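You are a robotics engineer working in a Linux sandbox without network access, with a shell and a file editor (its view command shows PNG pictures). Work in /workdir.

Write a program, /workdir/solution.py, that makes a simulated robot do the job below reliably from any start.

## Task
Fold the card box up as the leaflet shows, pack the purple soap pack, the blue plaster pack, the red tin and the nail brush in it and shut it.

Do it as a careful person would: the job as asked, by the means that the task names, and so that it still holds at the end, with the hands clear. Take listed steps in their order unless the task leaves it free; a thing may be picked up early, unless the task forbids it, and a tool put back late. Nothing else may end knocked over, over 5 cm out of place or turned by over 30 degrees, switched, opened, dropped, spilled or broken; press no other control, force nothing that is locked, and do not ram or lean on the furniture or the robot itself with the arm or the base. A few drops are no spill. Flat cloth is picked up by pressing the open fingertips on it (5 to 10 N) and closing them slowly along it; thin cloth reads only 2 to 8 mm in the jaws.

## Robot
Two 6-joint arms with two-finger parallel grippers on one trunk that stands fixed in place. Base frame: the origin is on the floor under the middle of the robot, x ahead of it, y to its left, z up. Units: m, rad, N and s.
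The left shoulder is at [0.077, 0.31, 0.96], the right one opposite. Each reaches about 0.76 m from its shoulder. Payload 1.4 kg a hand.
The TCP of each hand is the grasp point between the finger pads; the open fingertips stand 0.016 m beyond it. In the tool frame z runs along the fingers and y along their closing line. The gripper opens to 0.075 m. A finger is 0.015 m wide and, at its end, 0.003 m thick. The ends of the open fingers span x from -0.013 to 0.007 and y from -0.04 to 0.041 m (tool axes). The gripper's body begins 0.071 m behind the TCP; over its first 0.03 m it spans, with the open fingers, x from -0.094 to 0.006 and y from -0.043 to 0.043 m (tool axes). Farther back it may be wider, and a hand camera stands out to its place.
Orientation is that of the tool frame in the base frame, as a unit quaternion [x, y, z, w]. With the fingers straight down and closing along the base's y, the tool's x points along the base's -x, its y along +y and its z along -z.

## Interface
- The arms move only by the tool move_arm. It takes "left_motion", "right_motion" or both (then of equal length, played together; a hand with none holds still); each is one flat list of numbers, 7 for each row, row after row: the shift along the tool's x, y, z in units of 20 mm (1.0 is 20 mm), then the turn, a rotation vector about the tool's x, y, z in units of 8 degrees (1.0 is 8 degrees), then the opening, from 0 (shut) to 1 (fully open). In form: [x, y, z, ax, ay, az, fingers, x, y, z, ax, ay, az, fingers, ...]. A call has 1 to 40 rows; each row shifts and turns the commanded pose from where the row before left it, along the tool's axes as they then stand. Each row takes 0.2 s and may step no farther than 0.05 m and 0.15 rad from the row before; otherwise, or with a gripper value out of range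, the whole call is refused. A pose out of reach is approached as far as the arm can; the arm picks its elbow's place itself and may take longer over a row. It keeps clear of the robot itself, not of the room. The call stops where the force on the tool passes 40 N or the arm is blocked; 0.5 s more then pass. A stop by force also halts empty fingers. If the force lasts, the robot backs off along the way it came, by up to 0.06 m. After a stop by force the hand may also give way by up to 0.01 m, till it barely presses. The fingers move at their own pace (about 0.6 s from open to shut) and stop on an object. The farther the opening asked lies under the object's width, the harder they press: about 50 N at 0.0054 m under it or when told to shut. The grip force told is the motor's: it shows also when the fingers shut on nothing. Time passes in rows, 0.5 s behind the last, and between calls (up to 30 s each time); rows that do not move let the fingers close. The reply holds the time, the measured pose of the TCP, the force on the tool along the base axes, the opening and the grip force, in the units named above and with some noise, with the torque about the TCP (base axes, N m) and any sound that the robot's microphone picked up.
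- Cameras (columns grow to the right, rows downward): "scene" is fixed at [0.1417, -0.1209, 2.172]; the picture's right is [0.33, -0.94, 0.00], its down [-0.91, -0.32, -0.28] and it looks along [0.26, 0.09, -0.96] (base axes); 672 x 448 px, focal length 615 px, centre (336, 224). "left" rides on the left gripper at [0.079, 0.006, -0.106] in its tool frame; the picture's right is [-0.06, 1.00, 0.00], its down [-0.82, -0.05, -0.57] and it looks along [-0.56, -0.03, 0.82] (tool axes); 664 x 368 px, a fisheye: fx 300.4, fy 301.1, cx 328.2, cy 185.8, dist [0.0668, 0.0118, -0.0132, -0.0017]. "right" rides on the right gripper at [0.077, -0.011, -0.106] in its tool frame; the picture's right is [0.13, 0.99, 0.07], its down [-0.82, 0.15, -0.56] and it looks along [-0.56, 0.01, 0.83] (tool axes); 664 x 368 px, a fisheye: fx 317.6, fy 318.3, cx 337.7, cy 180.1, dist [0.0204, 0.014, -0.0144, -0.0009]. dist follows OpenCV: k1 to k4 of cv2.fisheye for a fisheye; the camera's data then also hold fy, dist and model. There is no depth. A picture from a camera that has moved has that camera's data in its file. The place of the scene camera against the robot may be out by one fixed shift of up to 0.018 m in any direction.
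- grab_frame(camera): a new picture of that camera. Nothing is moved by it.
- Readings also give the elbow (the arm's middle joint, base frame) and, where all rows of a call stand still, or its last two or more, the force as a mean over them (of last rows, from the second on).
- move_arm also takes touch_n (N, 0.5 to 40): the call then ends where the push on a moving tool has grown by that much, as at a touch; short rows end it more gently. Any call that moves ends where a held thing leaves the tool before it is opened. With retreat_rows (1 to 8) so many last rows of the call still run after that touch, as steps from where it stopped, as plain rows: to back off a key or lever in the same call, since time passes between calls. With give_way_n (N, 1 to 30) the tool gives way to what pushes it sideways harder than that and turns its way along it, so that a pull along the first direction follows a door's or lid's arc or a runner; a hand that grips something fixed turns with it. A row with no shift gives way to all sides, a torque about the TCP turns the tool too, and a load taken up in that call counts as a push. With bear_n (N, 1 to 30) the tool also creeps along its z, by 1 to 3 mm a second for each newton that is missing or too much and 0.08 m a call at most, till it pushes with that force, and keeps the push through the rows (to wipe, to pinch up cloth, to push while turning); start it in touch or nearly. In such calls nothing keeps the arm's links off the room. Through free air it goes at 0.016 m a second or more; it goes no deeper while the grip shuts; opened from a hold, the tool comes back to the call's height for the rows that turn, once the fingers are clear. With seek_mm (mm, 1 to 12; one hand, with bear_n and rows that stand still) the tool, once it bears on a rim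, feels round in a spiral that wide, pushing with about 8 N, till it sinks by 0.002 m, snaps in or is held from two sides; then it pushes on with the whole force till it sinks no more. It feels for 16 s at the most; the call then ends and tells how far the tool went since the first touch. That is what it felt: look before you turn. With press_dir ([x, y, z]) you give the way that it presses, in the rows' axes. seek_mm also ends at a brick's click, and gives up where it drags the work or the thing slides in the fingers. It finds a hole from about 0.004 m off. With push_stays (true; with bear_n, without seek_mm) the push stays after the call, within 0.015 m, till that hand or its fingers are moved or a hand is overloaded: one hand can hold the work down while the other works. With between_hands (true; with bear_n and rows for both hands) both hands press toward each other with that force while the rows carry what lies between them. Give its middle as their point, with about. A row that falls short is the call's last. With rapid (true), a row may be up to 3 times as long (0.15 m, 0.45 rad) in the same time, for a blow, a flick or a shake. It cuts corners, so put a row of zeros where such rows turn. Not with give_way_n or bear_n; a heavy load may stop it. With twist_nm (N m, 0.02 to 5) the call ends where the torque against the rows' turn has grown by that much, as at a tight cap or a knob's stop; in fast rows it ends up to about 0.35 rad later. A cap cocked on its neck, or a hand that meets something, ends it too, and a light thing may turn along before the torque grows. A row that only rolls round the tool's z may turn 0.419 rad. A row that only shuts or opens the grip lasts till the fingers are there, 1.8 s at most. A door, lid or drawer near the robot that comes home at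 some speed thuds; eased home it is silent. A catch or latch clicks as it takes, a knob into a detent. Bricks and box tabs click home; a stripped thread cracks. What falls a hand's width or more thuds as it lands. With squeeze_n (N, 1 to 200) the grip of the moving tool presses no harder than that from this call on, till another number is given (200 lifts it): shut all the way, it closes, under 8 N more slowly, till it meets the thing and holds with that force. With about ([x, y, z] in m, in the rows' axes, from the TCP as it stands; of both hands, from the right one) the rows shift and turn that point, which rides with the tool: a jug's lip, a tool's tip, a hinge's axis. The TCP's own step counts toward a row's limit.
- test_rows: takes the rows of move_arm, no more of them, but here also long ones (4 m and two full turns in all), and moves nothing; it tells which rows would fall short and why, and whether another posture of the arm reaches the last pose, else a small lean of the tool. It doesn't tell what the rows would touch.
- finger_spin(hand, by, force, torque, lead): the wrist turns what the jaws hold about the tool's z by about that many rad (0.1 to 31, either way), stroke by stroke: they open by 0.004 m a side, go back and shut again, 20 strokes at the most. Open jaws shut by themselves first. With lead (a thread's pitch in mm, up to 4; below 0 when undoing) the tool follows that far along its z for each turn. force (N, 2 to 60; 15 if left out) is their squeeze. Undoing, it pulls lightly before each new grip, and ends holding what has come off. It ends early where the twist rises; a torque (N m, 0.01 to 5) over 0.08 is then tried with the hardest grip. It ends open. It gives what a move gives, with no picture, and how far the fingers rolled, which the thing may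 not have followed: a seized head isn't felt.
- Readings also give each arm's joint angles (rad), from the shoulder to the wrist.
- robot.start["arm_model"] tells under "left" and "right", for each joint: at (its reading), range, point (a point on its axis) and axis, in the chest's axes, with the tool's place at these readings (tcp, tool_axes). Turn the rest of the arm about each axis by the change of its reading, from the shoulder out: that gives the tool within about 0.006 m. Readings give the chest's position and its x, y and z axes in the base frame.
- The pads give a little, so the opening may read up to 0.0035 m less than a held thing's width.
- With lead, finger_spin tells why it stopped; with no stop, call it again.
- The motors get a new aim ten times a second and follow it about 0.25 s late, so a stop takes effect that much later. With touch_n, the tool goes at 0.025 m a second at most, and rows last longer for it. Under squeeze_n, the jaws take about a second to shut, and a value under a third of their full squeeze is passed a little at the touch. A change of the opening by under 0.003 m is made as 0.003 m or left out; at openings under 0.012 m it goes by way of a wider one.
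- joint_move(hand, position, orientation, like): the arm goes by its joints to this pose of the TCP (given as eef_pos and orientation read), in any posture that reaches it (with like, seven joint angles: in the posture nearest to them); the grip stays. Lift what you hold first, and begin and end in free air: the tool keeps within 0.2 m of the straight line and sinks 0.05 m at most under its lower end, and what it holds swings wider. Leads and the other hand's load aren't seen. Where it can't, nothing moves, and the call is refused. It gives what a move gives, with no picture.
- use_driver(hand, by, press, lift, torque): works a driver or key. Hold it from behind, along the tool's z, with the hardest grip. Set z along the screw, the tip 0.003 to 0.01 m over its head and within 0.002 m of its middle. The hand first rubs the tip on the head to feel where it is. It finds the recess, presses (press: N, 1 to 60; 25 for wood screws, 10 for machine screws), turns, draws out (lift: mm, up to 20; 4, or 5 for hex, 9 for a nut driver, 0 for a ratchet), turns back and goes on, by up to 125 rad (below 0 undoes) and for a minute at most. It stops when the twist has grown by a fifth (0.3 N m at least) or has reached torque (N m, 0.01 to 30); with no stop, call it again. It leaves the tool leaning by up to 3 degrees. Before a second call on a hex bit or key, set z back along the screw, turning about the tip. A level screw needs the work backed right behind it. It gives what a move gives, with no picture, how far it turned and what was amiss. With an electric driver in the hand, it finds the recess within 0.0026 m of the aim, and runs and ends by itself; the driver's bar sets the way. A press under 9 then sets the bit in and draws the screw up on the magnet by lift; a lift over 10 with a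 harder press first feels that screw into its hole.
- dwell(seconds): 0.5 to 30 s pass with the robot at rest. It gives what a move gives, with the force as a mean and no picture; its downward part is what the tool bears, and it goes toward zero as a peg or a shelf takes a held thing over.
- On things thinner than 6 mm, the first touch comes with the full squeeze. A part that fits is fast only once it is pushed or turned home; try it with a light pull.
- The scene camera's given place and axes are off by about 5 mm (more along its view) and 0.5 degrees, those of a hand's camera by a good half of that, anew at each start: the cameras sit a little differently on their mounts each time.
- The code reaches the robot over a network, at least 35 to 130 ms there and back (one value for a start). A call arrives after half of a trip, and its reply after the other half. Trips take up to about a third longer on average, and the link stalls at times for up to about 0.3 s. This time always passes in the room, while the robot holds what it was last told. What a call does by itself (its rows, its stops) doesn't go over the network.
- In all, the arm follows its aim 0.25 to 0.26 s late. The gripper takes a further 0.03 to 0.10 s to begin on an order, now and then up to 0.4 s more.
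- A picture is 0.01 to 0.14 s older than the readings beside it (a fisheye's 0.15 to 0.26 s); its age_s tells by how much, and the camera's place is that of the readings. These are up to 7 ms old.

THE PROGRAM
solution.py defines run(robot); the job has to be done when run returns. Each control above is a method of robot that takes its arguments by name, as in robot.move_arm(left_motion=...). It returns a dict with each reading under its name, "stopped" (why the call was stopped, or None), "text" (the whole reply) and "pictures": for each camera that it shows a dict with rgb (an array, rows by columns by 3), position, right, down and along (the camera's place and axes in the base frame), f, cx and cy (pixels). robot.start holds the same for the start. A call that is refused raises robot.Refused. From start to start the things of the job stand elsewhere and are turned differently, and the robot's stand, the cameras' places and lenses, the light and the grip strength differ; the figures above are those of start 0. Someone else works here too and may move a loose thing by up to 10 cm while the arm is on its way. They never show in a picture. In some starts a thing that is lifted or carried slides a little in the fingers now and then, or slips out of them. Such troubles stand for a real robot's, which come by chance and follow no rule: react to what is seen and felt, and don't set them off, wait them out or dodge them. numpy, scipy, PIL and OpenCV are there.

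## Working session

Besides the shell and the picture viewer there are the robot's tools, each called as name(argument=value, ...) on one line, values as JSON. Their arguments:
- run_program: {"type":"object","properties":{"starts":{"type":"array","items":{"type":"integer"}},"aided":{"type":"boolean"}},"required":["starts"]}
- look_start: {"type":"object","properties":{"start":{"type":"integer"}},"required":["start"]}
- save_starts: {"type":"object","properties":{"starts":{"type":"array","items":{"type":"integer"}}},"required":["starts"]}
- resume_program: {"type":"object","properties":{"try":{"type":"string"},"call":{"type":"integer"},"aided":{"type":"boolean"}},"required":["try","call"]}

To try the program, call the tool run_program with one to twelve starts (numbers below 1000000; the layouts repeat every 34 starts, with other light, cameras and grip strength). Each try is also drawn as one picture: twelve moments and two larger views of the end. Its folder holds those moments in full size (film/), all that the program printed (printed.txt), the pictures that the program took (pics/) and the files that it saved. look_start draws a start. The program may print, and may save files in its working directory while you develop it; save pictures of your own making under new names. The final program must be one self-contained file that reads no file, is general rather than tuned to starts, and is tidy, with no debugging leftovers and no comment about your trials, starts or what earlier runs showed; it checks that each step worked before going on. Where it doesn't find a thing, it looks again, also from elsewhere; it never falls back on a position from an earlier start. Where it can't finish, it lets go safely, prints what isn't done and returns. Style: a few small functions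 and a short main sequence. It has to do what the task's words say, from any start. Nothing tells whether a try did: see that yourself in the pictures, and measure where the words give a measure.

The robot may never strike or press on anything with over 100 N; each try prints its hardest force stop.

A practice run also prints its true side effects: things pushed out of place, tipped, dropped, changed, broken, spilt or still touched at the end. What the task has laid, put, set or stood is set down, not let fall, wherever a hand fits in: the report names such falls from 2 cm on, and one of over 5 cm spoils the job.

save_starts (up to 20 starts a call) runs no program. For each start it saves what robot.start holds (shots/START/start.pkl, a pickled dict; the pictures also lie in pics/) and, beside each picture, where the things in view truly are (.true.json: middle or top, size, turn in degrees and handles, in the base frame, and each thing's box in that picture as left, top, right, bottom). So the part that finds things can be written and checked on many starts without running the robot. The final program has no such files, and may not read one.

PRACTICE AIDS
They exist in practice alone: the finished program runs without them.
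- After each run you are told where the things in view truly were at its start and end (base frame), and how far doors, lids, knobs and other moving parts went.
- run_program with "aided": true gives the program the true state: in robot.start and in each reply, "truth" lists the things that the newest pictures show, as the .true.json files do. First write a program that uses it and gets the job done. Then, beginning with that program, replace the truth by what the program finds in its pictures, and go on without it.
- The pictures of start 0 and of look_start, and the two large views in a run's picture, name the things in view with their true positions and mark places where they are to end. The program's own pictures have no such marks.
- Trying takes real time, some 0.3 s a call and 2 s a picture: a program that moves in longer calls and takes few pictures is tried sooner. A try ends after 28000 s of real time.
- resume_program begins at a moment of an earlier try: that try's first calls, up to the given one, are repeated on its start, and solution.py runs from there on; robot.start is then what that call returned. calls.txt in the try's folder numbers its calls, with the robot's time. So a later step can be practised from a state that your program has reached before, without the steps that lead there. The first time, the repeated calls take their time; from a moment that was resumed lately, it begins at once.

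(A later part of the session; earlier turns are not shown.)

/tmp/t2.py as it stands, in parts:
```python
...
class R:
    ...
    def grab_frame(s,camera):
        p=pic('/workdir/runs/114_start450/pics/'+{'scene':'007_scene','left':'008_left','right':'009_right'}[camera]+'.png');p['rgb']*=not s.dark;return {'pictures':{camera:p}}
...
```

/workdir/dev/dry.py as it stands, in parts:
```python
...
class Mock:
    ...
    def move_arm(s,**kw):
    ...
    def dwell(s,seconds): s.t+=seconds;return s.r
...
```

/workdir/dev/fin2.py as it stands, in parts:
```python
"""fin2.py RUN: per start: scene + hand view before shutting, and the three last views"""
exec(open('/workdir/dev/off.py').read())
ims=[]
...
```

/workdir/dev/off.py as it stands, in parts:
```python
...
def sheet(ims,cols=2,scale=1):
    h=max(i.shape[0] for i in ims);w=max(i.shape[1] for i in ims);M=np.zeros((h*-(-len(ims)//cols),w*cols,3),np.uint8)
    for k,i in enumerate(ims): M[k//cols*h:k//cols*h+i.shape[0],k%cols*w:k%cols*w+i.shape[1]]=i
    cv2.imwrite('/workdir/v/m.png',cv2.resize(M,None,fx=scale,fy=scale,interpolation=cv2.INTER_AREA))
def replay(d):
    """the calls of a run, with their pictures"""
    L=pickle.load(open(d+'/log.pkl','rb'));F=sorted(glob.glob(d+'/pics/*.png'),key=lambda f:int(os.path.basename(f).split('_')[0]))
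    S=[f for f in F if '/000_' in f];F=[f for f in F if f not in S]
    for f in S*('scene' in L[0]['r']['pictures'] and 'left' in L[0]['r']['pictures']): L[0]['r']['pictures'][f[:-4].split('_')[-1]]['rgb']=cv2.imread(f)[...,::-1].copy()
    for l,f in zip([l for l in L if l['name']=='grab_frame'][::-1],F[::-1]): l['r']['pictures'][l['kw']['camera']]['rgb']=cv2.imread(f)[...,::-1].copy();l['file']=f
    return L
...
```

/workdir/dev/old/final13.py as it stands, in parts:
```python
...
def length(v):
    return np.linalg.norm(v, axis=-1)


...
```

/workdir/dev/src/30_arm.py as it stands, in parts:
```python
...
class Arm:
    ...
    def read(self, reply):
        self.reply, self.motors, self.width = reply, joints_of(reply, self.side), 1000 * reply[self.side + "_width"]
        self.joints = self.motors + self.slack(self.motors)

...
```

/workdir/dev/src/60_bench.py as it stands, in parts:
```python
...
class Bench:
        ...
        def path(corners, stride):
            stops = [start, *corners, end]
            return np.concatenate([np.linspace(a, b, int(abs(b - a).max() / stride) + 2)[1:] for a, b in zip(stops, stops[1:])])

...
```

View /workdir/v/m1.png

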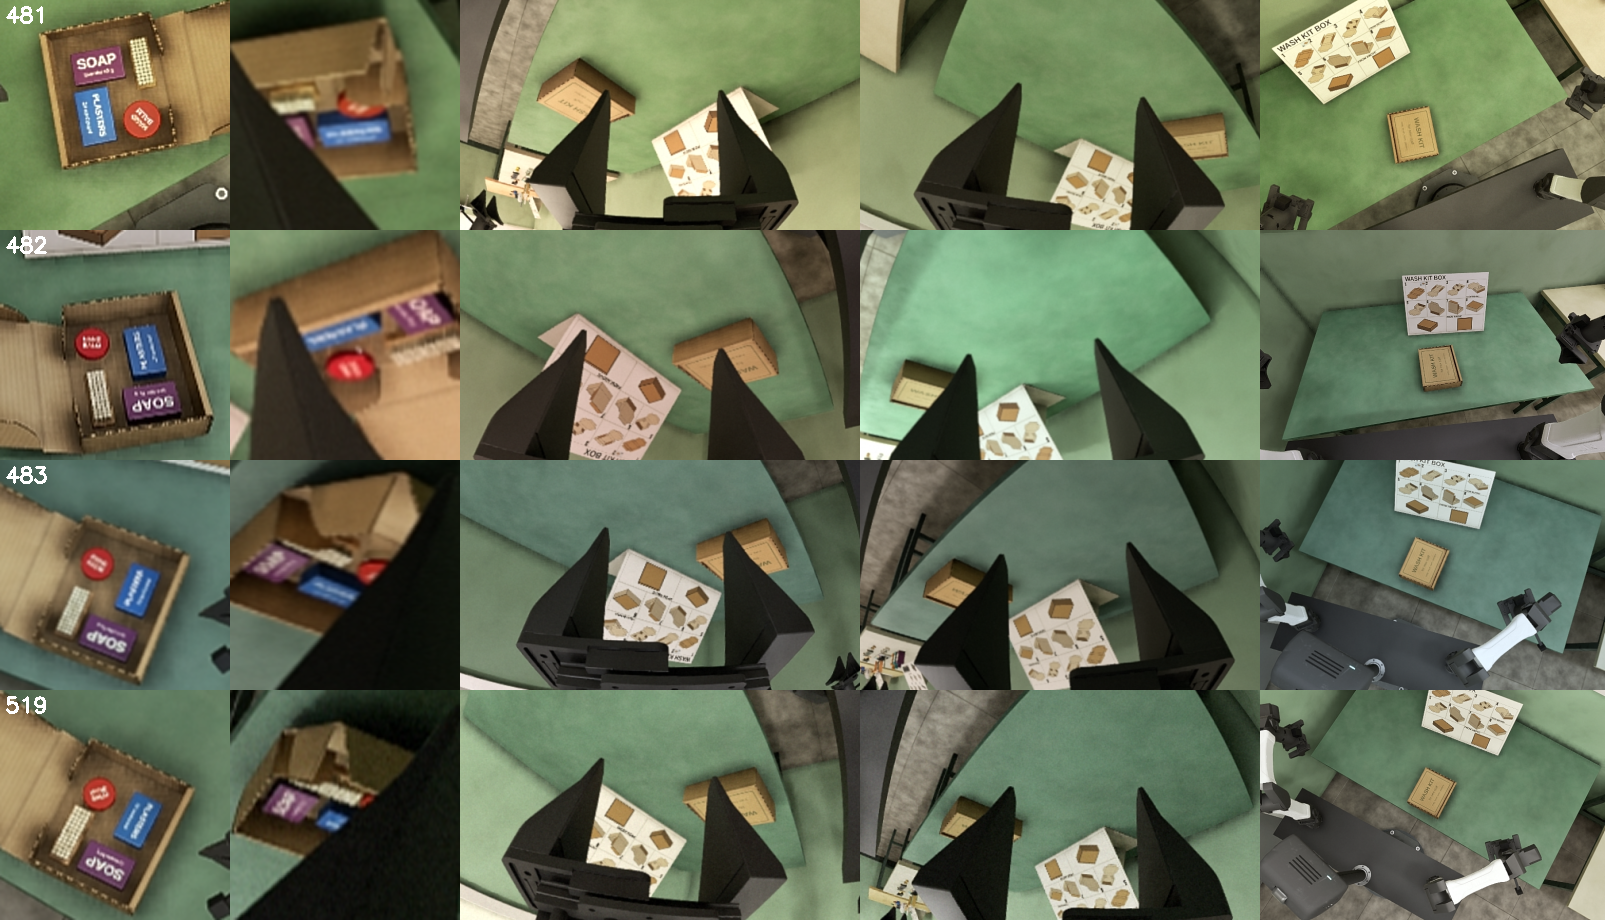

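View /workdir/v/m.png

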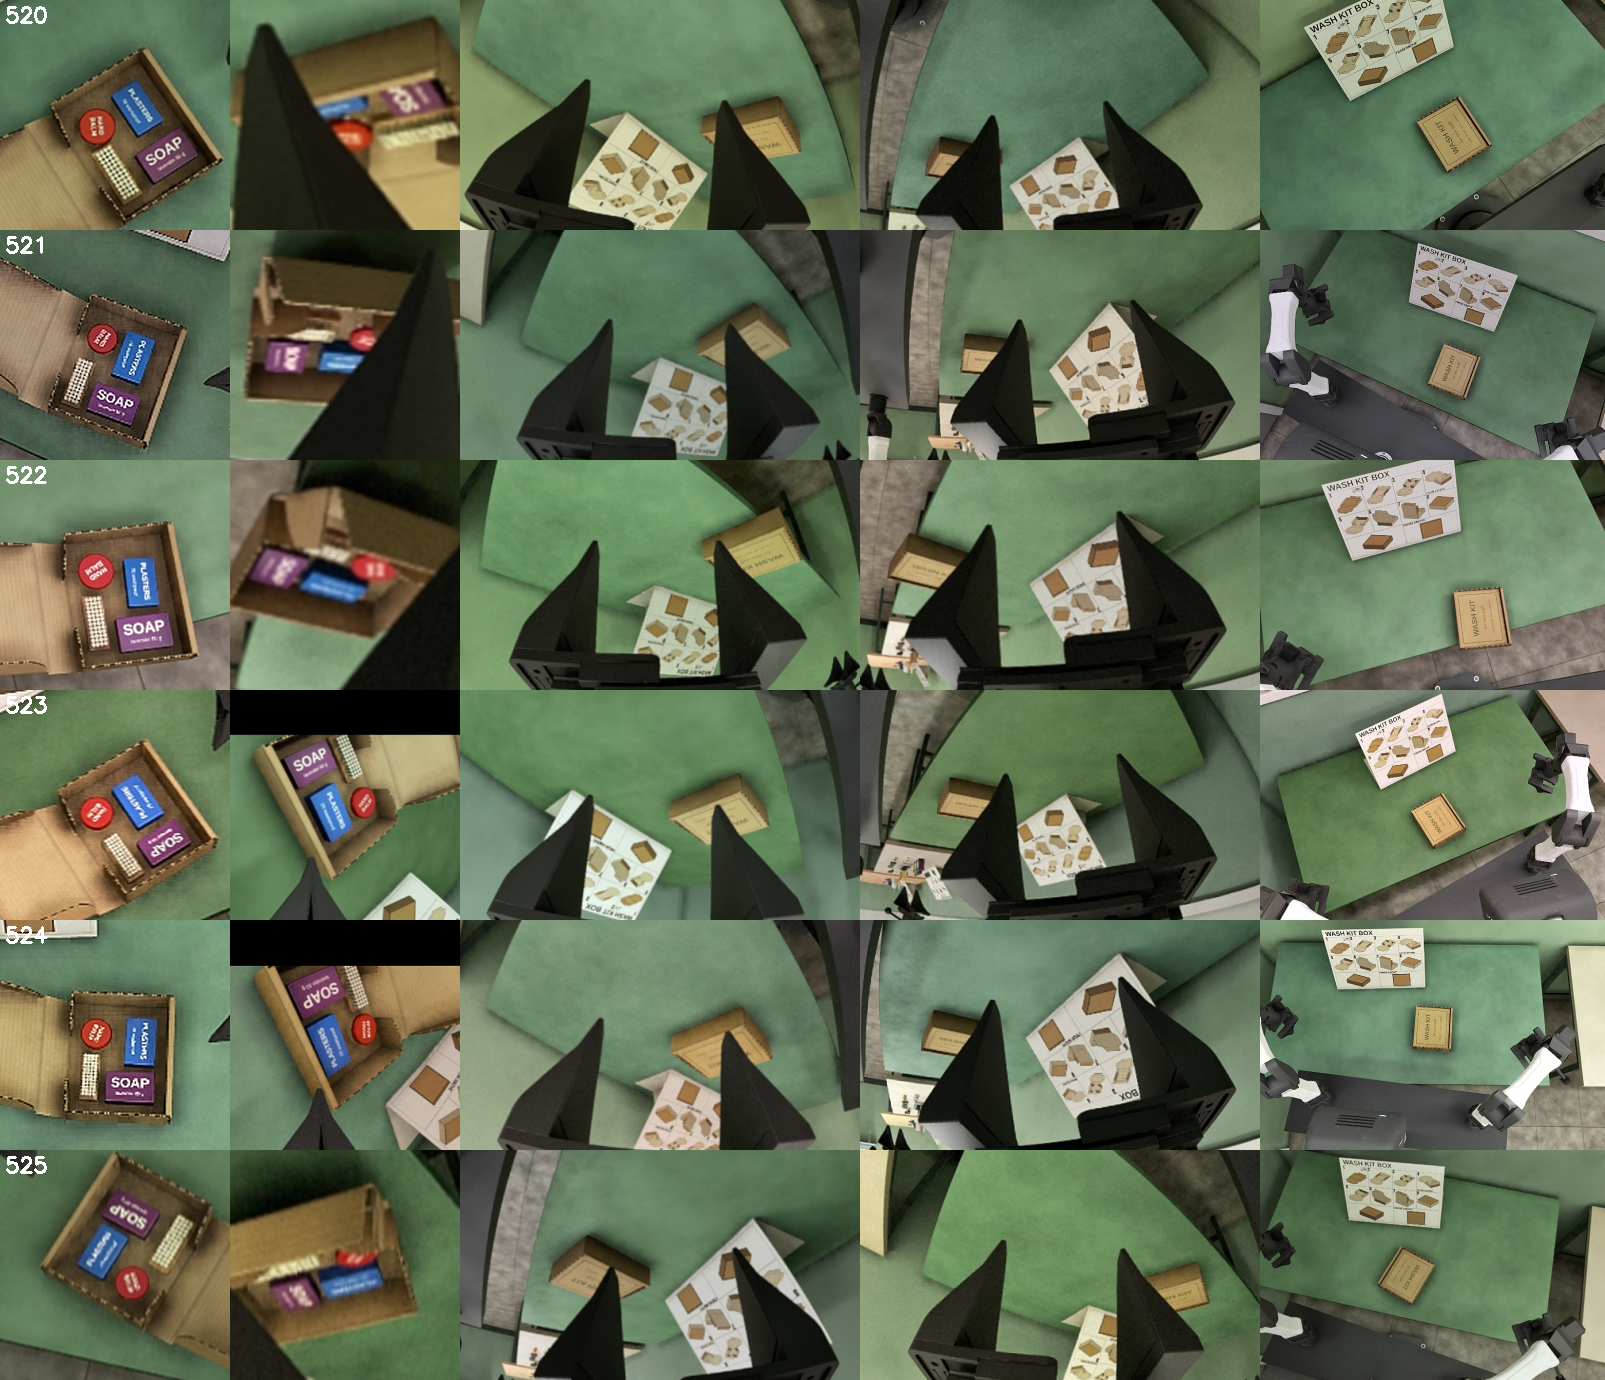

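```bash
cd /workdir/dev; awk '$2>1990 && $2<2310 {printf "%s:%s%s ", $1,$2,substr($4,1,1)}' ../runs/121_start482/calls.txt; echo; cat > /tmp/z.py <<'E'
exec(open('/workdir/dev/off.py').read())
d='/workdir/runs/121_start482'
F=[f for f in sorted(glob.glob(d+'/pics/*.png'),key=lambda f:int(os.path.basename(f).split('_')[0])) if '/000_' not in f]
G=[l.split() for l in open(d+'/calls.txt') if 'grab_frame' in l]
print(len(F),len(G))
ims=[]
for g,f in zip(G,F):
    if 2030<float(g[1])<2300 and 'scene' in f:
        im=cv2.imread(f)[110:390,270:660].copy();cv2.putText(im,g[0]+' '+g[1]+' '+os.path.basename(f)[:4],(5,22),0,.7,(255,255,255),2);ims.append(im)
print(len(ims));sheet(ims,6,.7)
E
./py /tmp/z.py; cat src/45_items.py
```

```text
848:1993.6m 849:1994.7d 850:1994.8g 851:1997.7m 852:1998.8d 853:1998.9g 854:2003.4m 855:2008.0m 856:2009.1d 857:2009.2g 858:2012.1m 859:2013.2d 860:2013.3g 861:2017.8m 862:2023.1m 863:2024.2d 864:2024.3g 865:2024.4g 866:2024.5g 867:2027.8m 868:2029.6m 869:2031.0m 870:2035.0m 871:2037.9m 872:2044.9m 873:2046.5m 874:2048.3m 875:2049.8m 876:2050.6j 877:2056.7m 878:2057.6j 879:2058.7d 880:2058.8g 881:2058.9g 882:2059.0g 883:2066.5g 884:2066.7g 885:2066.8g 886:2071.2m 887:2072.4d 888:2072.5g 889:2075.3m 890:2076.4d 891:2076.5g 892:2081.0m 893:2085.7m 894:2086.8d 895:2086.9g 896:2089.8m 897:2090.9d 898:2091.0g 899:2095.4m 900:2104.2m 901:2105.3d 902:2105.4g 903:2105.5g 904:2105.6g 905:2116.0m 906:2117.0m 907:2118.8m 908:2120.3m 909:2124.1m 910:2126.9m 911:2132.1m 912:2133.9m 913:2136.8m 914:2138.2m 915:2139.0j 916:2145.1m 917:2145.9j 918:2147.1d 919:2147.2g 920:2147.3g 921:2147.4g 922:2155.4g 923:2155.6g 924:2155.7g 925:2160.2m 926:2161.3d 927:2161.4g 928:2164.2m 929:2165.3d 930:2165.4g 931:2169.9m 932:2174.4m 933:2175.5d 934:2175.6g 935:2178.5m 936:2179.6d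 937:2179.7g 938:2184.2m 939:2188.2m 940:2189.3d 941:2189.4g 942:2189.6g 943:2189.7g 944:2192.8m 945:2194.6m 946:2196.2m 947:2199.8m 948:2205.3m 949:2208.1m 950:2210.2m 951:2212.0m 952:2213.4m 953:2214.2j 954:2220.1m 955:2221.0j 956:2222.1d 957:2222.2g 958:2222.3g 959:2222.4g 960:2230.3g 961:2230.4g 962:2230.5g 963:2235.0m 964:2236.1d 965:2236.2g 966:2239.1m 967:2240.2d 968:2240.3g 969:2244.8m 970:2249.7m 971:2250.8d 972:2250.9g 973:2253.7m 974:2254.8d 975:2254.9g 976:2259.4m 977:2263.5m 978:2264.6d 979:2264.7g 980:2264.8g 981:2264.9g 982:2268.1m 983:2269.9m 984:2271.3m 985:2275.2m 986:2279.8m 987:2282.6m 988:2284.1m 989:2285.9m 990:2286.0g 991:2286.1g 992:2292.2m 993:2292.3g 994:2292.5g 995:2292.6g 996:2298.4m 997:2299.5d 998:2299.7g 999:2299.8g 1000:2299.9g 1001:2307.9m 1002:2309.0d 1003:2309.1g 1004:2309.2g 1005:2309.3g 
355 355
11


# ---------------------------------------------------------------- the things to pack

TALL = 22
KINDS = {  # usual length and width, and a test of how much greener, warmer and brighter than the table a spot is
    "soap pack": ((75, 48), lambda green, warm, bright: (green < -0.72) & (abs(warm) < 0.5) & (bright < 0.2)),
    "plaster pack": ((76, 48), lambda green, warm, bright: (warm < -0.5) & (green > 0.9 * warm)),
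    "tin": ((51, 51), lambda green, warm, bright: (green < -0.68) & (warm > 0.45)),
    "nail brush": ((84, 34), lambda green, warm, bright: (warm - green > 0.3) & (warm > 0.02) & (green > -0.7) & (bright + warm > -0.1)),
}
COMPASS = np.array([cos(np.arange(360)), sin(np.arange(360))])


def ground(middle, across, pitch):
    """A level mesh of points."""
    x, y = np.meshgrid(*(np.arange(-half, half + 1, pitch) for half in across), indexing="ij")
    return np.dstack([x, y, 0 * x]) + middle


def table_colour(view, spot):
    """The table's colour in this view, from a stretch of it that takes in this spot."""
    middle = 500, spot[1] - np.clip(spot[1], -330, 330), spot[2]
    spots = view.at(view.pixels(ground(middle, (250, 450), 10))).reshape(-1, 4)
    spots = spots[spots[:, BRIGHT] > 4]
    return np.median(spots[spots[:, RED] <= 0.6 * np.percentile(spots[:, RED], 3)], axis=0) if len(spots) else np.nan


def tints(view, points):
    """How much greener, warmer and brighter than the table these points look."""
    return np.moveaxis(view.at(view.pixels(points)) - table_colour(view, points.mean((0, 1))), -1, 0)[:3]


class Item:
    """A thing to pack: its place (the middle of its foot, x along it) and its size."""

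    def __init__(self, name):
        self.name, self.place, self.packed = name, None, False
        self.size, self.test = np.array(KINDS[name][0]), KINDS[name][1]

    def seek(self, views, bare, points, free):
        """Find it among the free ones of these points, which are at half its height: as a spot of its colour and size amid the table's."""
        own, table = np.zeros((2, *free.shape))
        for view in views:
            green, warm, bright = tints(view, points)
            own += cv2.morphologyEx(np.uint8(self.test(green, warm, bright)), cv2.MORPH_CLOSE, np.ones((5, 5)))
            table += np.hypot(green, warm) < 0.16
        share = (own - table) * free / (own + table + 1)
        score = gaussian_filter(share, 3.5) - 0.5 * gaussian_filter(share, 10)
        score *= gaussian_filter(1.0 * (table > own), 12) > 0.3
        for _ in range(3):
            spot = points.reshape(-1, 3)[np.argmax(score)]
            self.place = shift(*spot - TALL / 2 * Z)
            if score.max() > 0.15 and self.measure(views, bare):
                return True
            score[length(points - spot) < 45] = 0
        self.place = None
        return False

    def patch(self, view, bare, glare):
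        """The points of the table that it covers in this view, of those that bare(eye, points) allows; with glare, pale parts count too."""
        points = ground(self.place[:3, 3], (120, 120), 1)
        green, warm, bright = tints(view, points)
        own = self.test(green, warm, bright)
        mask = own | glare & (np.hypot(green, warm) > 0.33) & (bright > -0.5)
        mask[mask] = bare(view.pose[:3, 3], points[mask])
        mask = binary_fill_holes(cv2.morphologyEx(np.uint8(mask), cv2.MORPH_CLOSE, np.ones((5, 5))))
        labels = cv2.connectedComponents(cv2.morphologyEx(np.uint8(mask), cv2.MORPH_OPEN, np.ones((4, 4))))[1]
        counts = np.bincount((labels * own)[95:145, 95:145].ravel())[1:]
        return points[labels == 1 + np.argmax(counts)] if counts.any() else []

    def measure(self, views, bare):
        """Take its outline from the nearest view that shows it whole or, failing that, in part."""
        views = sorted(views, key=lambda view: length(view.pose[:3, 3] - self.place[:3, 3]) / view.lens["f"])
        usual, partly = np.array(KINDS[self.name][0]), []
        for glare, view in product((False, True), views):
            eye, patch = view.pose[:3, 3], self.patch(view, bare, glare)
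            if not len(patch):
                continue
            support = ((patch - eye)[:, :2] @ COMPASS).max(0)
            low = 12 if self.name == "tin" else 0  # only its lid is red
            support = 2 + np.minimum(*(support * (1 - z / (eye[2] - self.place[2, 3])) for z in (low, TALL - 1)))
            width = support + np.roll(support, 180)
            yaw = np.argmin(width + 1.2 * np.roll(width, -90))
            size = np.array([width[yaw], width[yaw - 90]])
            if (abs(size - usual) < (12, 9)).all():
                self.place, self.size = shift(*eye[:2] + COMPASS @ support / 180, self.place[2, 3]) @ turn(Z, yaw), size
                return True
            if not glare and len(patch) > 0.6 * usual.prod() and size.prod() < usual.prod():
                partly.append(view)
        if partly:
            self.size = usual
            self.place = self.traced(partly[0])
        return bool(partly)

    def traced(self, view):
        """The place near its own where the rims of its foot and top best part its colour from the table's."""
        ring = COMPASS.T[::6] / (1 if self.name == "tin" else abs(COMPASS.T[::6]).max(1, keepdims=True))
        rims = [np.array([(*point, z) for point in ring * (self.size / 2 + out) for z in (0, TALL - 1)]) for out in (-4, 4)]
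        table = table_colour(view, self.place[:3, 3])

        def contrast(view, inside, change):
            return self.test(*np.moveaxis(inside - table, -1, 0)[:3]) * (length((inside - change - table)[..., :2]) < 0.25)

        return search([(view, *rims)], self.place, (36, 36, 90), (3, 3, 6), contrast)

    def seek_in_box(self, views, frames):
        """Whether it is seen in the box that has these frames; there, the brush shows by its bright bristles."""
        points = carry(frames[0], ground(TALL / 2 * Z, (90, 74), 2))
        for view in views:
            eye, colours = view.pose[:3, 3], tints(view, points)
            free = first_hit(eye, points.reshape(-1, 3), frames, 3).min(0).reshape(points.shape[:2])
            seen = (free > length(points - eye)) & np.isfinite(colours[0])
            if not seen.any():
                continue
            _, warmer, brighter = (colour - np.median(colour[seen]) for colour in colours)
            own = (brighter > 0.4) & (warmer < -0.15) & (colours[WARM] > 0.1) if self.name == "nail brush" else self.test(*colours)
            core = cv2.erode(cv2.dilate(np.uint8(own & seen), np.ones((5, 5))), np.ones((14, 14)), borderValue=0) > 0
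            if core.any():
                self.place, self.packed = shift(*points[core].mean(0) - TALL / 2 * Z), True
        return self.packed

    @property
    def wide(self):
        """How far the jaws open to go over it."""
        return min(self.size[1] + 34, JAW)

    def top(self):
        return carry(self.place, [(*self.size * share, TALL) for share in product((-0.5, 0, 0.5), repeat=2)])

    def distance(self, points):
        local, corner = carry(inverse(self.place), points), np.r_[self.size, 2 * TALL] / 2
        return length(local - np.clip(local, -corner, corner))
```

View /workdir/v/m.png

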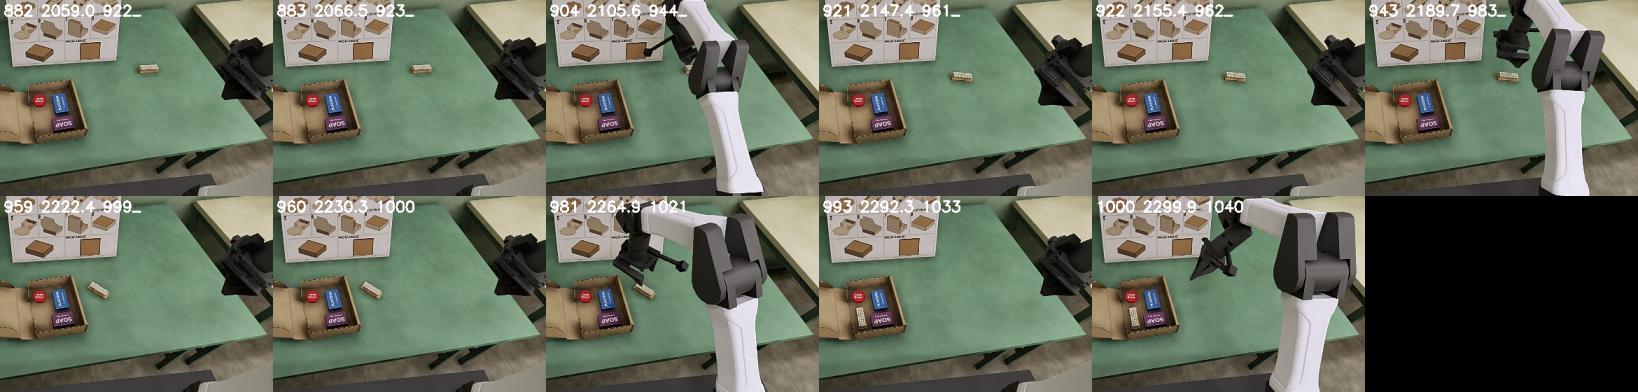

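```bash
cd /workdir; cmp solution.py dev/old/final13.py && cat > solution.py <<'E'
import numpy as np
from scipy.spatial.transform import Rotation


def show(robot, tag, reply):
    seen = {}
    for camera in ("scene", "left", "right"):
        for t in robot.grab_frame(camera=camera).get("truth", []):
            seen[t["name"]] = t
    t = seen.get("nail brush", {})
    print(tag, reply["right_eef_pos"], reply["right_width"], reply["right_grasp_force"], reply["stopped"], {k: t.get(k) for k in ("centre", "size", "yaw", "tilt", "foot_top_z")})


def run(robot):
    axes = Rotation.from_quat(robot.start["right_orientation"]).as_matrix()
    print(axes.round(2).tolist())
    show(robot, "gripped", robot.start)
    show(robot, "lifted", robot.move_arm(right_motion=[*(axes.T @ (0, 0, 0.4)).tolist(), 0, 0, 0, 0] * 3))
    show(robot, "held", robot.dwell(seconds=5))
E
```

```text
(no output)
```

resume_program(try="121_start482", call=870, aided=true)

```text
start 482: the program ran to its end; ended at 2043 s after 11 calls; force stops 0; side effects: cw nail brush is still touched; picture: runs/122_start482/film.png
truly, at the start (base frame, m): card box middle [0.492, -0.163, 0.746], turned -1.0 degrees; purple soap pack middle [0.463, -0.412, 0.756], turned 9.0 degrees; card box inside top [0.492, -0.161, 0.748], turned -1.0 degrees; blue plaster pack middle [0.456, 0.275, 0.755], turned -30.0 degrees; red tin middle [0.627, 0.299, 0.755], turned -129.0 degrees; nail brush middle [0.592, -0.463, 0.756], turned 90.0 degrees; card box left front ear middle [0.369, -0.269, 0.746], turned to -0.0 degrees (shut 90.0, open 0.0); card box inner wall middle [0.49, -0.328, 0.746], turned to -0.0 degrees (shut 90.0, open 0.0); card box lid flap middle [0.495, 0.144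, 0.746], turned to 0.0 degrees (shut 90.0, open 0.0); card box wall top middle [0.491, -0.299, 0.746], turned to -0.0 degrees (shut 90.0, open 0.0); card box front wall middle [0.491, -0.27, 0.746], turned to -0.0 degrees (shut 90.0, open 0.0); card box left lid wing middle [0.382, 0.05, 0.746], turned to 0.0 degrees (shut 90.0, open 0.0); card box left side middle [0.37, -0.162, 0.746], turned to 0.0 degrees (shut 90.0, open 0.0)
truly, at the end (base frame, m): card box middle [0.426, -0.074, 0.746], turned 4.0 degrees; purple soap pack middle [0.379, -0.095, 0.759], turned 94.0 degrees; card box inside top [0.426, -0.072, 0.748], turned 4.0 degrees; blue plaster pack middle [0.456, -0.096, 0.758], turned 4.0 degrees; red tin middle [0.473, -0.025, 0.758], turned -97.0 degrees; nail brush middle [0.58, -0.462, 0.757], turned 89.0 degrees; card box lid flap middle [0.407, 0.183, 0.871], turned to 58.6 degrees (shut 90.0, open 0.0); card box front wall middle [0.432, -0.155, 0.772], turned to 89.5 degrees (shut 90.0, open 0.0); card box wall top middle [0.432, -0.152, 0.798], turned to 79.4 degrees (shut 90.0, open 0.0); card box inner wall middle [0.432, -0.148, 0.774], turned to 99.7 degrees (shut 90.0, open 0.0); leaflet middle [0.744, -0.143, 0.878], turned -91.0 degrees; card box right side middle [0.523, -0.066, 0.772], turned to 88.7 degrees (shut 90.0, open 0.0); card box left lid wing middle [0.325, 0.104, 0.829], turned to 103.5 degrees (shut 90.0, open 0.0); card box lid middle [0.412, 0.117, 0.811], turned to -0.6 degrees (shut 90.0, open 0.0); card box right lid wing middle [0.499, 0.117, 0.829], turned to 103.5 degrees (shut 90.0, open 0.0)
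truly, parts that move: card box left front ear turns from 90 (shut) to 0 (open) degrees: -0 at the start, -27.9 to 144.5 on the way, 89.6 at the end; card box inner wall turns from 90 (shut) to 0 (open) degrees: -0 at the start, -0 to 110.9 on the way, 99.7 at the end; card box lid flap turns from 90 (shut) to 0 (open) degrees: 0 at the start, 0 to 68.8 on the way, 58.6 at the end; card box wall top turns from 90 (shut) to 0 (open) degrees: -0 at the start, -0 to 102.7 on the way, 79.4 at the end; card box front wall turns from 90 (shut) to 0 (open) degrees: -0 at the start, -0 to 90.7 on the way, 89.5 at the end; card box left lid wing turns from 90 (shut) to 0 (open) degrees: 0 at the start, 0 to 172 on the way, 103.5 at the end; card box left side turns from 90 (shut) to 0 (open) degrees: 0 at the start, 0 to 146.7 on the way, 90.9 at the end; card box lid turns from 90 (shut) to 0 (open) degrees: 0 at the start, -0.9 to 0.8 on the way, -0.6 at the end
[[-0.04, -0.99, 0.15], [-1.0, 0.04, -0.04], [0.04, -0.15, -0.99]]
gripped [0.5825, -0.4675, 0.7738] 0.0266 9.5 None {'centre': [0.587, -0.463, 0.756], 'size': [0.077, 0.03, 0.023], 'yaw': 89.0, 'tilt': 0, 'foot_top_z': [0.745, 0.768]}
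lifted [0.5777, -0.4664, 0.7761] 0.0263 7.3 None {'centre': [0.58, -0.462, 0.757], 'size': [0.077, 0.03, 0.023], 'yaw': 89.0, 'tilt': 2, 'foot_top_z': [0.745, 0.769]}
held [0.5762, -0.4662, 0.7762] 0.0262 6.8 None {'centre': [0.58, -0.462, 0.757], 'size': [0.077, 0.03, 0.023], 'yaw': 89.0, 'tilt': 2, 'foot_top_z': [0.745, 0.769]}
```

```bash
cd /workdir; cp solution.py /tmp/probe482.py; cp dev/old/final13.py solution.py; md5sum solution.py; cd dev; cat > /tmp/z.py <<'E'
exec(open('/workdir/dev/off.py').read())
d=sorted(glob.glob('/workdir/runs/*'))[-1]
F=sorted(glob.glob(d+'/pics/*.png'),key=lambda f:int(os.path.basename(f).split('_')[0]))[-9:]
sheet([cv2.imread(f) for f in F if 'left' not in f],2,.9)
E
./py /tmp/z.py
```

```text
46b3a07d56fcffd718d21510b37ba218  solution.py
```

View /workdir/v/m.png

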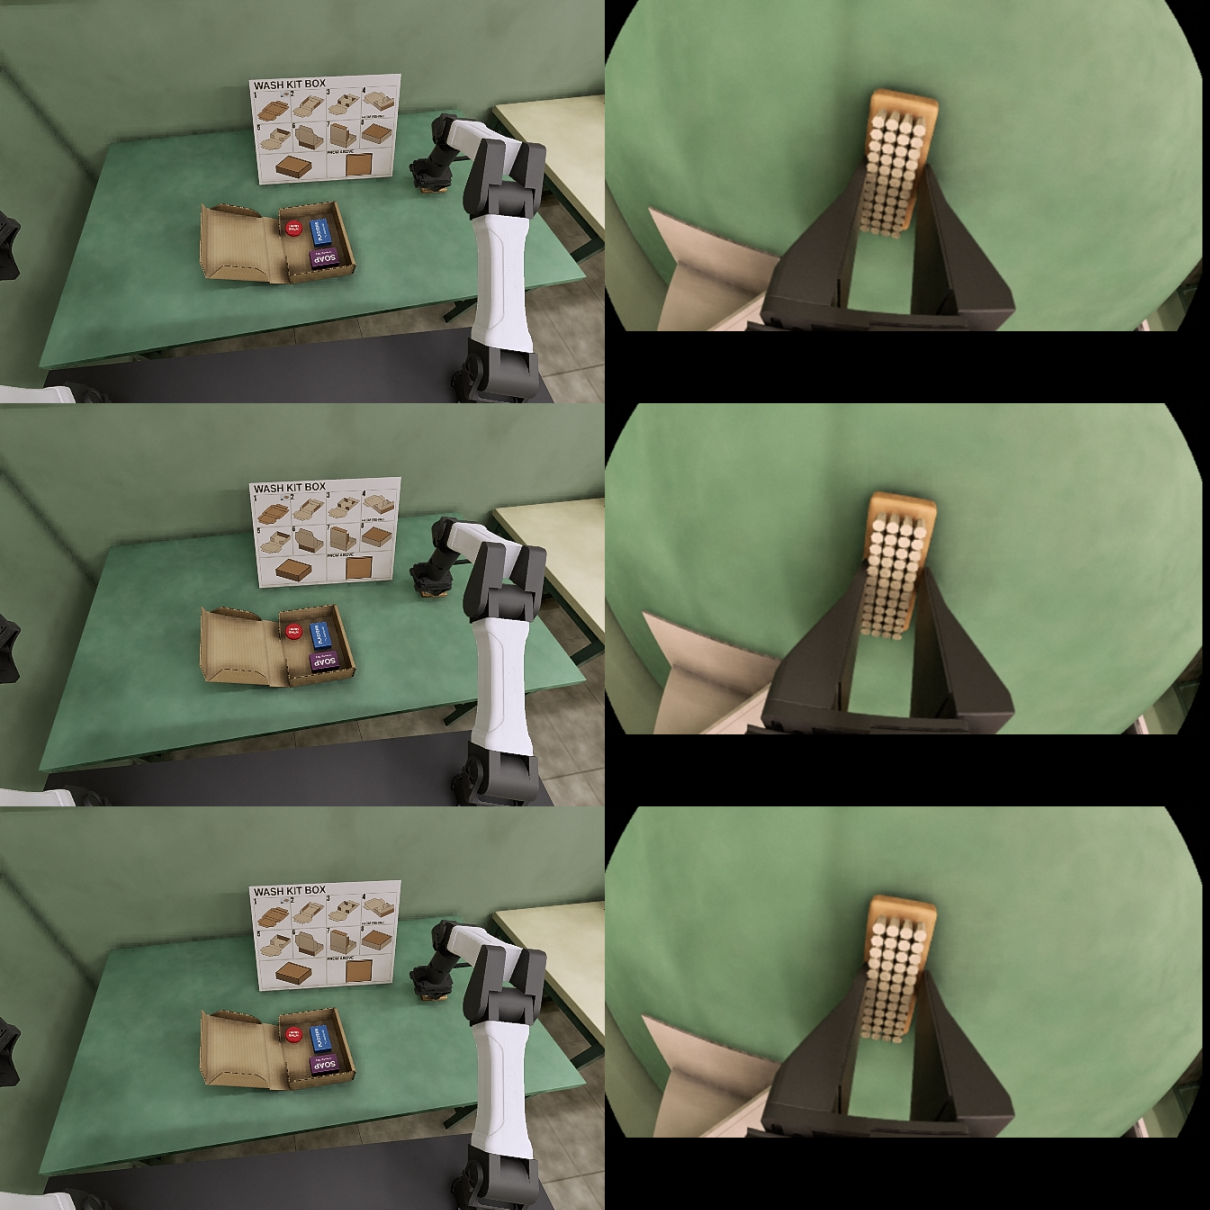

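```bash
cd /workdir; cat > solution.py <<'E'
import numpy as np
from scipy.spatial.transform import Rotation


def show(robot, tag, reply):
    t = next((t for t in robot.grab_frame(camera="right").get("truth", []) if t["name"] == "nail brush"), {})
    print(tag, reply["right_eef_pos"], reply["right_width"], reply["right_grasp_force"], reply["stopped"], [t.get(k) for k in ("centre", "tilt")])


def run(robot):
    up = Rotation.from_quat(robot.start["right_orientation"]).as_matrix()[2]
    for k in range(4):
        show(robot, "up", robot.move_arm(right_motion=[*(0.5 * up).tolist(), 0, 0, 0, 0] * 2))
    show(robot, "held", robot.dwell(seconds=8))
E
```

```text
(no output)
```

resume_program(try="121_start482", call=870, aided=true)

```text
start 482: the program ran to its end; ended at 2049 s after 10 calls; force stops 0; side effects: cw nail brush is still touched; picture: runs/123_start482/film.png
truly, at the start (base frame, m): card box middle [0.492, -0.163, 0.746], turned -1.0 degrees; purple soap pack middle [0.463, -0.412, 0.756], turned 9.0 degrees; card box inside top [0.492, -0.161, 0.748], turned -1.0 degrees; blue plaster pack middle [0.456, 0.275, 0.755], turned -30.0 degrees; red tin middle [0.627, 0.299, 0.755], turned -129.0 degrees; nail brush middle [0.592, -0.463, 0.756], turned 90.0 degrees; card box left front ear middle [0.369, -0.269, 0.746], turned to -0.0 degrees (shut 90.0, open 0.0); card box inner wall middle [0.49, -0.328, 0.746], turned to -0.0 degrees (shut 90.0, open 0.0); card box lid flap middle [0.495, 0.144, 0.746], turned to 0.0 degrees (shut 90.0, open 0.0); card box wall top middle [0.491, -0.299, 0.746], turned to -0.0 degrees (shut 90.0, open 0.0); card box front wall middle [0.491, -0.27, 0.746], turned to -0.0 degrees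 (shut 90.0, open 0.0); card box left lid wing middle [0.382, 0.05, 0.746], turned to 0.0 degrees (shut 90.0, open 0.0); card box left side middle [0.37, -0.162, 0.746], turned to 0.0 degrees (shut 90.0, open 0.0)
truly, at the end (base frame, m): card box middle [0.426, -0.074, 0.746], turned 4.0 degrees; purple soap pack middle [0.379, -0.095, 0.759], turned 94.0 degrees; card box inside top [0.426, -0.072, 0.748], turned 4.0 degrees; blue plaster pack middle [0.456, -0.096, 0.758], turned 4.0 degrees; red tin middle [0.473, -0.025, 0.758], turned -97.0 degrees; nail brush middle [0.569, -0.46, 0.782], turned 89.0 degrees; card box right front ear middle [0.5, -0.147, 0.773], turned to 89.6 degrees (shut 90.0, open 0.0); card box lid flap middle [0.407, 0.183, 0.871], turned to 58.6 degrees (shut 90.0, open 0.0); card box front wall middle [0.432, -0.155, 0.772], turned to 89.5 degrees (shut 90.0, open 0.0); card box wall top middle [0.432, -0.152, 0.798], turned to 79.4 degrees (shut 90.0, open 0.0); card box inner wall middle [0.432, -0.148, 0.774], turned to 99.7 degrees (shut 90.0, open 0.0); leaflet middle [0.744, -0.143, 0.878], turned -91.0 degrees; card box left front ear middle [0.366, -0.157, 0.771], turned to 89.6 degrees (shut 90.0, open 0.0); card box right side middle [0.523, -0.066, 0.772], turned to 88.7 degrees (shut 90.0, open 0.0); card box left lid wing middle [0.325, 0.104, 0.829], turned to 103.5 degrees (shut 90.0, open 0.0); card box lid middle [0.412, 0.117, 0.811], turned to -0.6 degrees (shut 90.0, open 0.0)
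truly, parts that move: card box left front ear turns from 90 (shut) to 0 (open) degrees: -0 at the start, -27.9 to 144.5 on the way, 89.6 at the end; card box inner wall turns from 90 (shut) to 0 (open) degrees: -0 at the start, -0 to 110.9 on the way, 99.7 at the end; card box lid flap turns from 90 (shut) to 0 (open) degrees: 0 at the start, 0 to 68.8 on the way, 58.6 at the end; card box wall top turns from 90 (shut) to 0 (open) degrees: -0 at the start, -0 to 102.7 on the way, 79.4 at the end; card box front wall turns from 90 (shut) to 0 (open) degrees: -0 at the start, -0 to 90.7 on the way, 89.5 at the end; card box left lid wing turns from 90 (shut) to 0 (open) degrees: 0 at the start, 0 to 172 on the way, 103.5 at the end; card box left side turns from 90 (shut) to 0 (open) degrees: 0 at the start, 0 to 146.7 on the way, 90.9 at the end; card box lid turns from 90 (shut) to 0 (open) degrees: 0 at the start, -0.9 to 0.8 on the way, -0.6 at the end
up [0.5806, -0.4676, 0.7755] 0.0264 8.5 None [[0.585, -0.463, 0.757], 2]
up [0.5709, -0.4645, 0.7822] 0.0214 15.2 stopped in row 2 (right hand): the held thing left the tool; the commanded pose is now the measured one [[0.572, -0.461, 0.756], 0]
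up [0.567, -0.4641, 0.7874] 0.0215 7.2 None [[0.568, -0.459, 0.762], 1]
up [0.5713, -0.465, 0.8082] 0.0215 7.4 None [[0.571, -0.46, 0.782], 1]
held [0.5682, -0.464, 0.8079] 0.0215 7.2 None [[0.569, -0.46, 0.782], 1]
```

```bash
cd /workdir; cp solution.py /tmp/probe482.py; cp dev/old/final13.py solution.py; cd dev; cat > /tmp/g.py <<'E'
exec(open('/workdir/dev/off.py').read())
# aided runs: height of the fingertips over the thing's foot at each gentle grip, and what followed
for d in sorted(glob.glob('/workdir/runs/*'))[-150:]:
    if not os.path.exists(d+'/log.pkl'): continue
    L=pickle.load(open(d+'/log.pkl','rb'));T={};o=[]
    for k,l in enumerate(L[:-1]):
        for t in l['r'].get('truth',[]): T[t['name']]=t
        if l['kw'].get('squeeze_n')==8:
            s='left' if 'left_motion' in l['kw'] else 'right';r=l['r'];p=np.array(r[s+'_eef_pos'])+.016*Rotation.from_quat(r[s+'_orientation']).as_matrix()[:,2]
            c=[t for n,t in T.items() if n in('purple soap pack','blue plaster pack','red tin','nail brush')]
            if not c: continue
            t=min(c,key=lambda t:length(p-t['centre']))
            if length(p-t['centre'])>.04: continue
            n=L[k+1]['r'];o.append(f"{t['name'][:3]}{1000*(p[2]-t['foot_top_z'][0]):.0f}/{1000*(r[s+'_width']-t['size'][1]):.0f}"+('SLIP' if 'left the' in (n['stopped'] or '') else ''))
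    if o: print(d.split('/')[-1],*o)
E
./py /tmp/g.py
```

```text
085_start111 red1/-1 nai9/-0 pur7/-0
089_start103 pur14/0
089_start110 blu6/-1
090_start103 pur14/0 pur6/0 blu5/-1 red8/-2 red9/-1 nai6/-1
090_start104 blu1/-1 pur3/-0 blu6/-1 red3/-1 nai3/-1
090_start109 nai3/-1 pur1/0
090_start110 blu6/-0 nai14/0 pur14/0 blu3/-0 red6/-0 nai13/0
090_start126 nai24/1
091_start102 pur9/1
091_start109 nai6/-1 pur2/0 red3/-2 pur10/0 blu11/0 red8/-1 nai8/-1
091_start112 nai1/-0
091_start114 pur5/0 nai12/-1 pur4/0 blu7/1 red4/-1 nai9/-1
091_start117 nai12/0 pur7/0 blu4/-1 red5/-0 nai8/-1
091_start126 nai19/1 blu6/1 pur6/0 blu7/0 red7/-1 nai5/-0
092_start113 pur8/-0 red6/-1 nai2/0 pur8/-0 blu8/-1 red4/-1 nai3/-0
092_start115 red3/-1 blu3/-1 pur7/-0 blu10/-1 red9/-1 nai8/-1
092_start128 nai6/0 blu3/-1 pur14/1 blu4/-1 red6/-1 nai9/0
092_start131 nai27/-5SLIP blu5/-1
095_start102 pur7/0 blu9/-1 red2/-1 nai14/-1
095_start112 blu6/1 nai-1/0
095_start116 pur8/-0 blu6/-1 pur9/-0 blu6/-1 red9/-1 nai5/-0
095_start131 nai19/-1 blu6/-1 blu2/-1 blu1/-1 pur17/2 blu6/-2 red9/-2 nai5/-0
095_start160 blu1/-1 nai21/1
097_start112 pur-0/0 blu0/-1 red5/-2 nai0/0
098_start121 red5/-1SLIP nai2/-1 red6/-0 pur9/0 pur6/0 blu3/-1 red8/-1 nai7/-1
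098_start122 pur1/-0 red5/-0 pur6/-0 blu5/-1 red8/-1 nai5/-1
098_start123 red6/-2 blu4/-1 nai3/0 pur2/0 blu8/-1 red8/-1 nai-1/-0
098_start125 red2/-2 nai8/-1 pur1/3SLIP pur-2/0SLIP pur-1/0 blu4/-1 red3/-1 nai13/-4
098_start127 blu7/-0 red4/-1 nai2/-1 pur5/1 blu5/-0 red1/-0 nai1/-1
098_start153 red18/-2 blu5/-1 pur14/-0 blu14/-1 red7/-1 nai22/-4SLIP nai15/-1
099_start132 nai7/-1 red6/-1 pur3/1 blu1/-1 red9/-1 nai9/-1
099_start133 blu15/-1SLIP nai7/0 pur9/-0 blu12/-1 red5/-1 nai1/0
099_start134 pur7/-0 blu3/-1 red-5/-1 pur3/-0 blu8/-1 red1/-1 nai6/-0
099_start135 pur13/4 red5/-1 nai7/-1 pur4/0 blu0/-1 red7/-1 nai9/-1
106_start251 red6/-1 blu5/-1
110_start428 red9/-1 pur4/-1 blu11/0 red7/-1 nai6/-1
110_start429 red5/-2 blu2/-1 nai4/1 pur1/-0 blu11/-1 red5/-2 nai2/-0
110_start431 red3/-2 nai6/-1 pur3/1 pur2/0 blu7/-1 red1/-2 nai6/-1
110_start432 blu2/-1 nai25/0SLIP pur5/0 blu4/1SLIP blu6/0 red6/-1 nai2/-0
110_start433 blu5/-0 red6/-1
110_start442 red3/-1 pur7/0 blu4/-1 red10/-1 nai14/-1
111_start434 nai3/0 blu6/-1
111_start437 nai8/-0 blu4/-1 blu2/-1 blu5/-1 pur15/2 blu11/-1 red6/-1 nai5/-0
111_start438 nai7/-0 pur5/0 blu3/-1 red4/-2 nai6/-1
111_start439 blu14/-1 nai6/0 pur10/-0 blu13/1 red4/-1 nai3/0
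111_start476 red9/-1 pur7/0 blu10/-1 red8/-1 nai18/-0
111_start501 blu7/-0 red5/-1SLIP nai3/-1 red2/-1 pur9/2 blu6/-0 red5/-1 nai4/-1
112_start434 pur11/1 blu12/0 red6/-1 nai5/0
```

```bash
cd /workdir; md5sum solution.py dev/old/final13.py; sed 's/    for k in range(4):/    robot.move_arm(right_motion=[0, 0, 0, 0, 0, 0, 0.85] * 3)\n    robot.move_arm(right_motion=[*(-0.25 * up).tolist(), 0, 0, 0, 0.85])\n    show(robot, "regripped", robot.move_arm(right_motion=[0] * 21, squeeze_n=8))\n    for k in range(5):/' /tmp/probe482.py > solution.py; tail -9 solution.py
```

```text
46b3a07d56fcffd718d21510b37ba218  solution.py
46b3a07d56fcffd718d21510b37ba218  dev/old/final13.py

def run(robot):
    up = Rotation.from_quat(robot.start["right_orientation"]).as_matrix()[2]
    robot.move_arm(right_motion=[0, 0, 0, 0, 0, 0, 0.85] * 3)
    robot.move_arm(right_motion=[*(-0.25 * up).tolist(), 0, 0, 0, 0.85])
    show(robot, "regripped", robot.move_arm(right_motion=[0] * 21, squeeze_n=8))
    for k in range(5):
        show(robot, "up", robot.move_arm(right_motion=[*(0.5 * up).tolist(), 0, 0, 0, 0] * 2))
    show(robot, "held", robot.dwell(seconds=8))
```

resume_program(try="121_start482", call=870, aided=true)

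```text
start 482: the program ran to its end; ended at 2055 s after 16 calls; force stops 0; side effects: cw nail brush is still touched; picture: runs/124_start482/film.png
truly, at the start (base frame, m): card box middle [0.492, -0.163, 0.746], turned -1.0 degrees; purple soap pack middle [0.463, -0.412, 0.756], turned 9.0 degrees; card box inside top [0.492, -0.161, 0.748], turned -1.0 degrees; blue plaster pack middle [0.456, 0.275, 0.755], turned -30.0 degrees; red tin middle [0.627, 0.299, 0.755], turned -129.0 degrees; nail brush middle [0.592, -0.463, 0.756], turned 90.0 degrees; card box left front ear middle [0.369, -0.269, 0.746], turned to -0.0 degrees (shut 90.0, open 0.0); card box inner wall middle [0.49, -0.328, 0.746], turned to -0.0 degrees (shut 90.0, open 0.0); card box lid flap middle [0.495, 0.144, 0.746], turned to 0.0 degrees (shut 90.0, open 0.0); card box wall top middle [0.491, -0.299, 0.746], turned to -0.0 degrees (shut 90.0, open 0.0); card box front wall middle [0.491, -0.27, 0.746], turned to -0.0 degrees (shut 90.0, open 0.0); card box left lid wing middle [0.382, 0.05, 0.746], turned to 0.0 degrees (shut 90.0, open 0.0); card box left side middle [0.37, -0.162, 0.746], turned to 0.0 degrees (shut 90.0, open 0.0)
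truly, at the end (base frame, m): card box middle [0.426, -0.074, 0.746], turned 4.0 degrees; purple soap pack middle [0.379, -0.095, 0.759], turned 94.0 degrees; card box inside top [0.426, -0.072, 0.748], turned 4.0 degrees; blue plaster pack middle [0.456, -0.096, 0.758], turned 4.0 degrees; red tin middle [0.473, -0.025, 0.758], turned -97.0 degrees; nail brush middle [0.575, -0.461, 0.821], turned 89.0 degrees; card box lid flap middle [0.407, 0.183, 0.871], turned to 58.6 degrees (shut 90.0, open 0.0); card box wall top middle [0.432, -0.152, 0.798], turned to 79.4 degrees (shut 90.0, open 0.0); card box front wall middle [0.432, -0.155, 0.772], turned to 89.5 degrees (shut 90.0, open 0.0); card box inner wall middle [0.432, -0.148, 0.774], turned to 99.7 degrees (shut 90.0, open 0.0); leaflet middle [0.744, -0.143, 0.878], turned -91.0 degrees; card box right side middle [0.523, -0.066, 0.772], turned to 88.7 degrees (shut 90.0, open 0.0); card box left lid wing middle [0.325, 0.104, 0.829], turned to 103.5 degrees (shut 90.0, open 0.0); card box lid middle [0.412, 0.117, 0.811], turned to -0.6 degrees (shut 90.0, open 0.0); card box right lid wing middle [0.499, 0.117, 0.829], turned to 103.5 degrees (shut 90.0, open 0.0)
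truly, parts that move: card box left front ear turns from 90 (shut) to 0 (open) degrees: -0 at the start, -0 to -0 on the way, -0 at the end; card box inner wall turns from 90 (shut) to 0 (open) degrees: -0 at the start, -0 to 99.7 on the way, 99.7 at the end; card box lid flap turns from 90 (shut) to 0 (open) degrees: 0 at the start, 0 to 58.6 on the way, 58.6 at the end; card box wall top turns from 90 (shut) to 0 (open) degrees: -0 at the start, -0 to 79.4 on the way, 79.4 at the end; card box front wall turns from 90 (shut) to 0 (open) degrees: -0 at the start, -0 to 89.5 on the way, 89.5 at the end; card box left lid wing turns from 90 (shut) to 0 (open) degrees: 0 at the start, 0 to 103.5 on the way, 103.5 at the end; card box left side turns from 90 (shut) to 0 (open) degrees: 0 at the start, 0 to 0 on the way, 0 at the end; card box right side turns from 90 (shut) to 0 (open) degrees: 88.7 at the start, 88.7 to 88.7 on the way, 88.7 at the end
regripped [0.5814, -0.4671, 0.7673] 0.0306 5.9 None [[0.584, -0.463, 0.756], 0]
up [0.5766, -0.466, 0.7711] 0.0306 5.2 None [[0.577, -0.462, 0.759], 1]
up [0.5754, -0.4662, 0.7829] 0.0306 5.7 None [[0.576, -0.461, 0.77], 2]
up [0.5738, -0.465, 0.7942] 0.0306 5.5 None [[0.574, -0.461, 0.781], 3]
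up [0.5736, -0.4649, 0.8106] 0.0306 6.0 None [[0.574, -0.461, 0.798], 4]
up [0.5771, -0.4652, 0.8344] 0.0306 5.2 None [[0.577, -0.462, 0.821], 3]
held [0.5735, -0.4647, 0.8343] 0.0306 5.5 None [[0.575, -0.461, 0.821], 3]
```

```bash
cd /workdir; cp dev/old/final13.py solution.py
```

```text
(no output)
```

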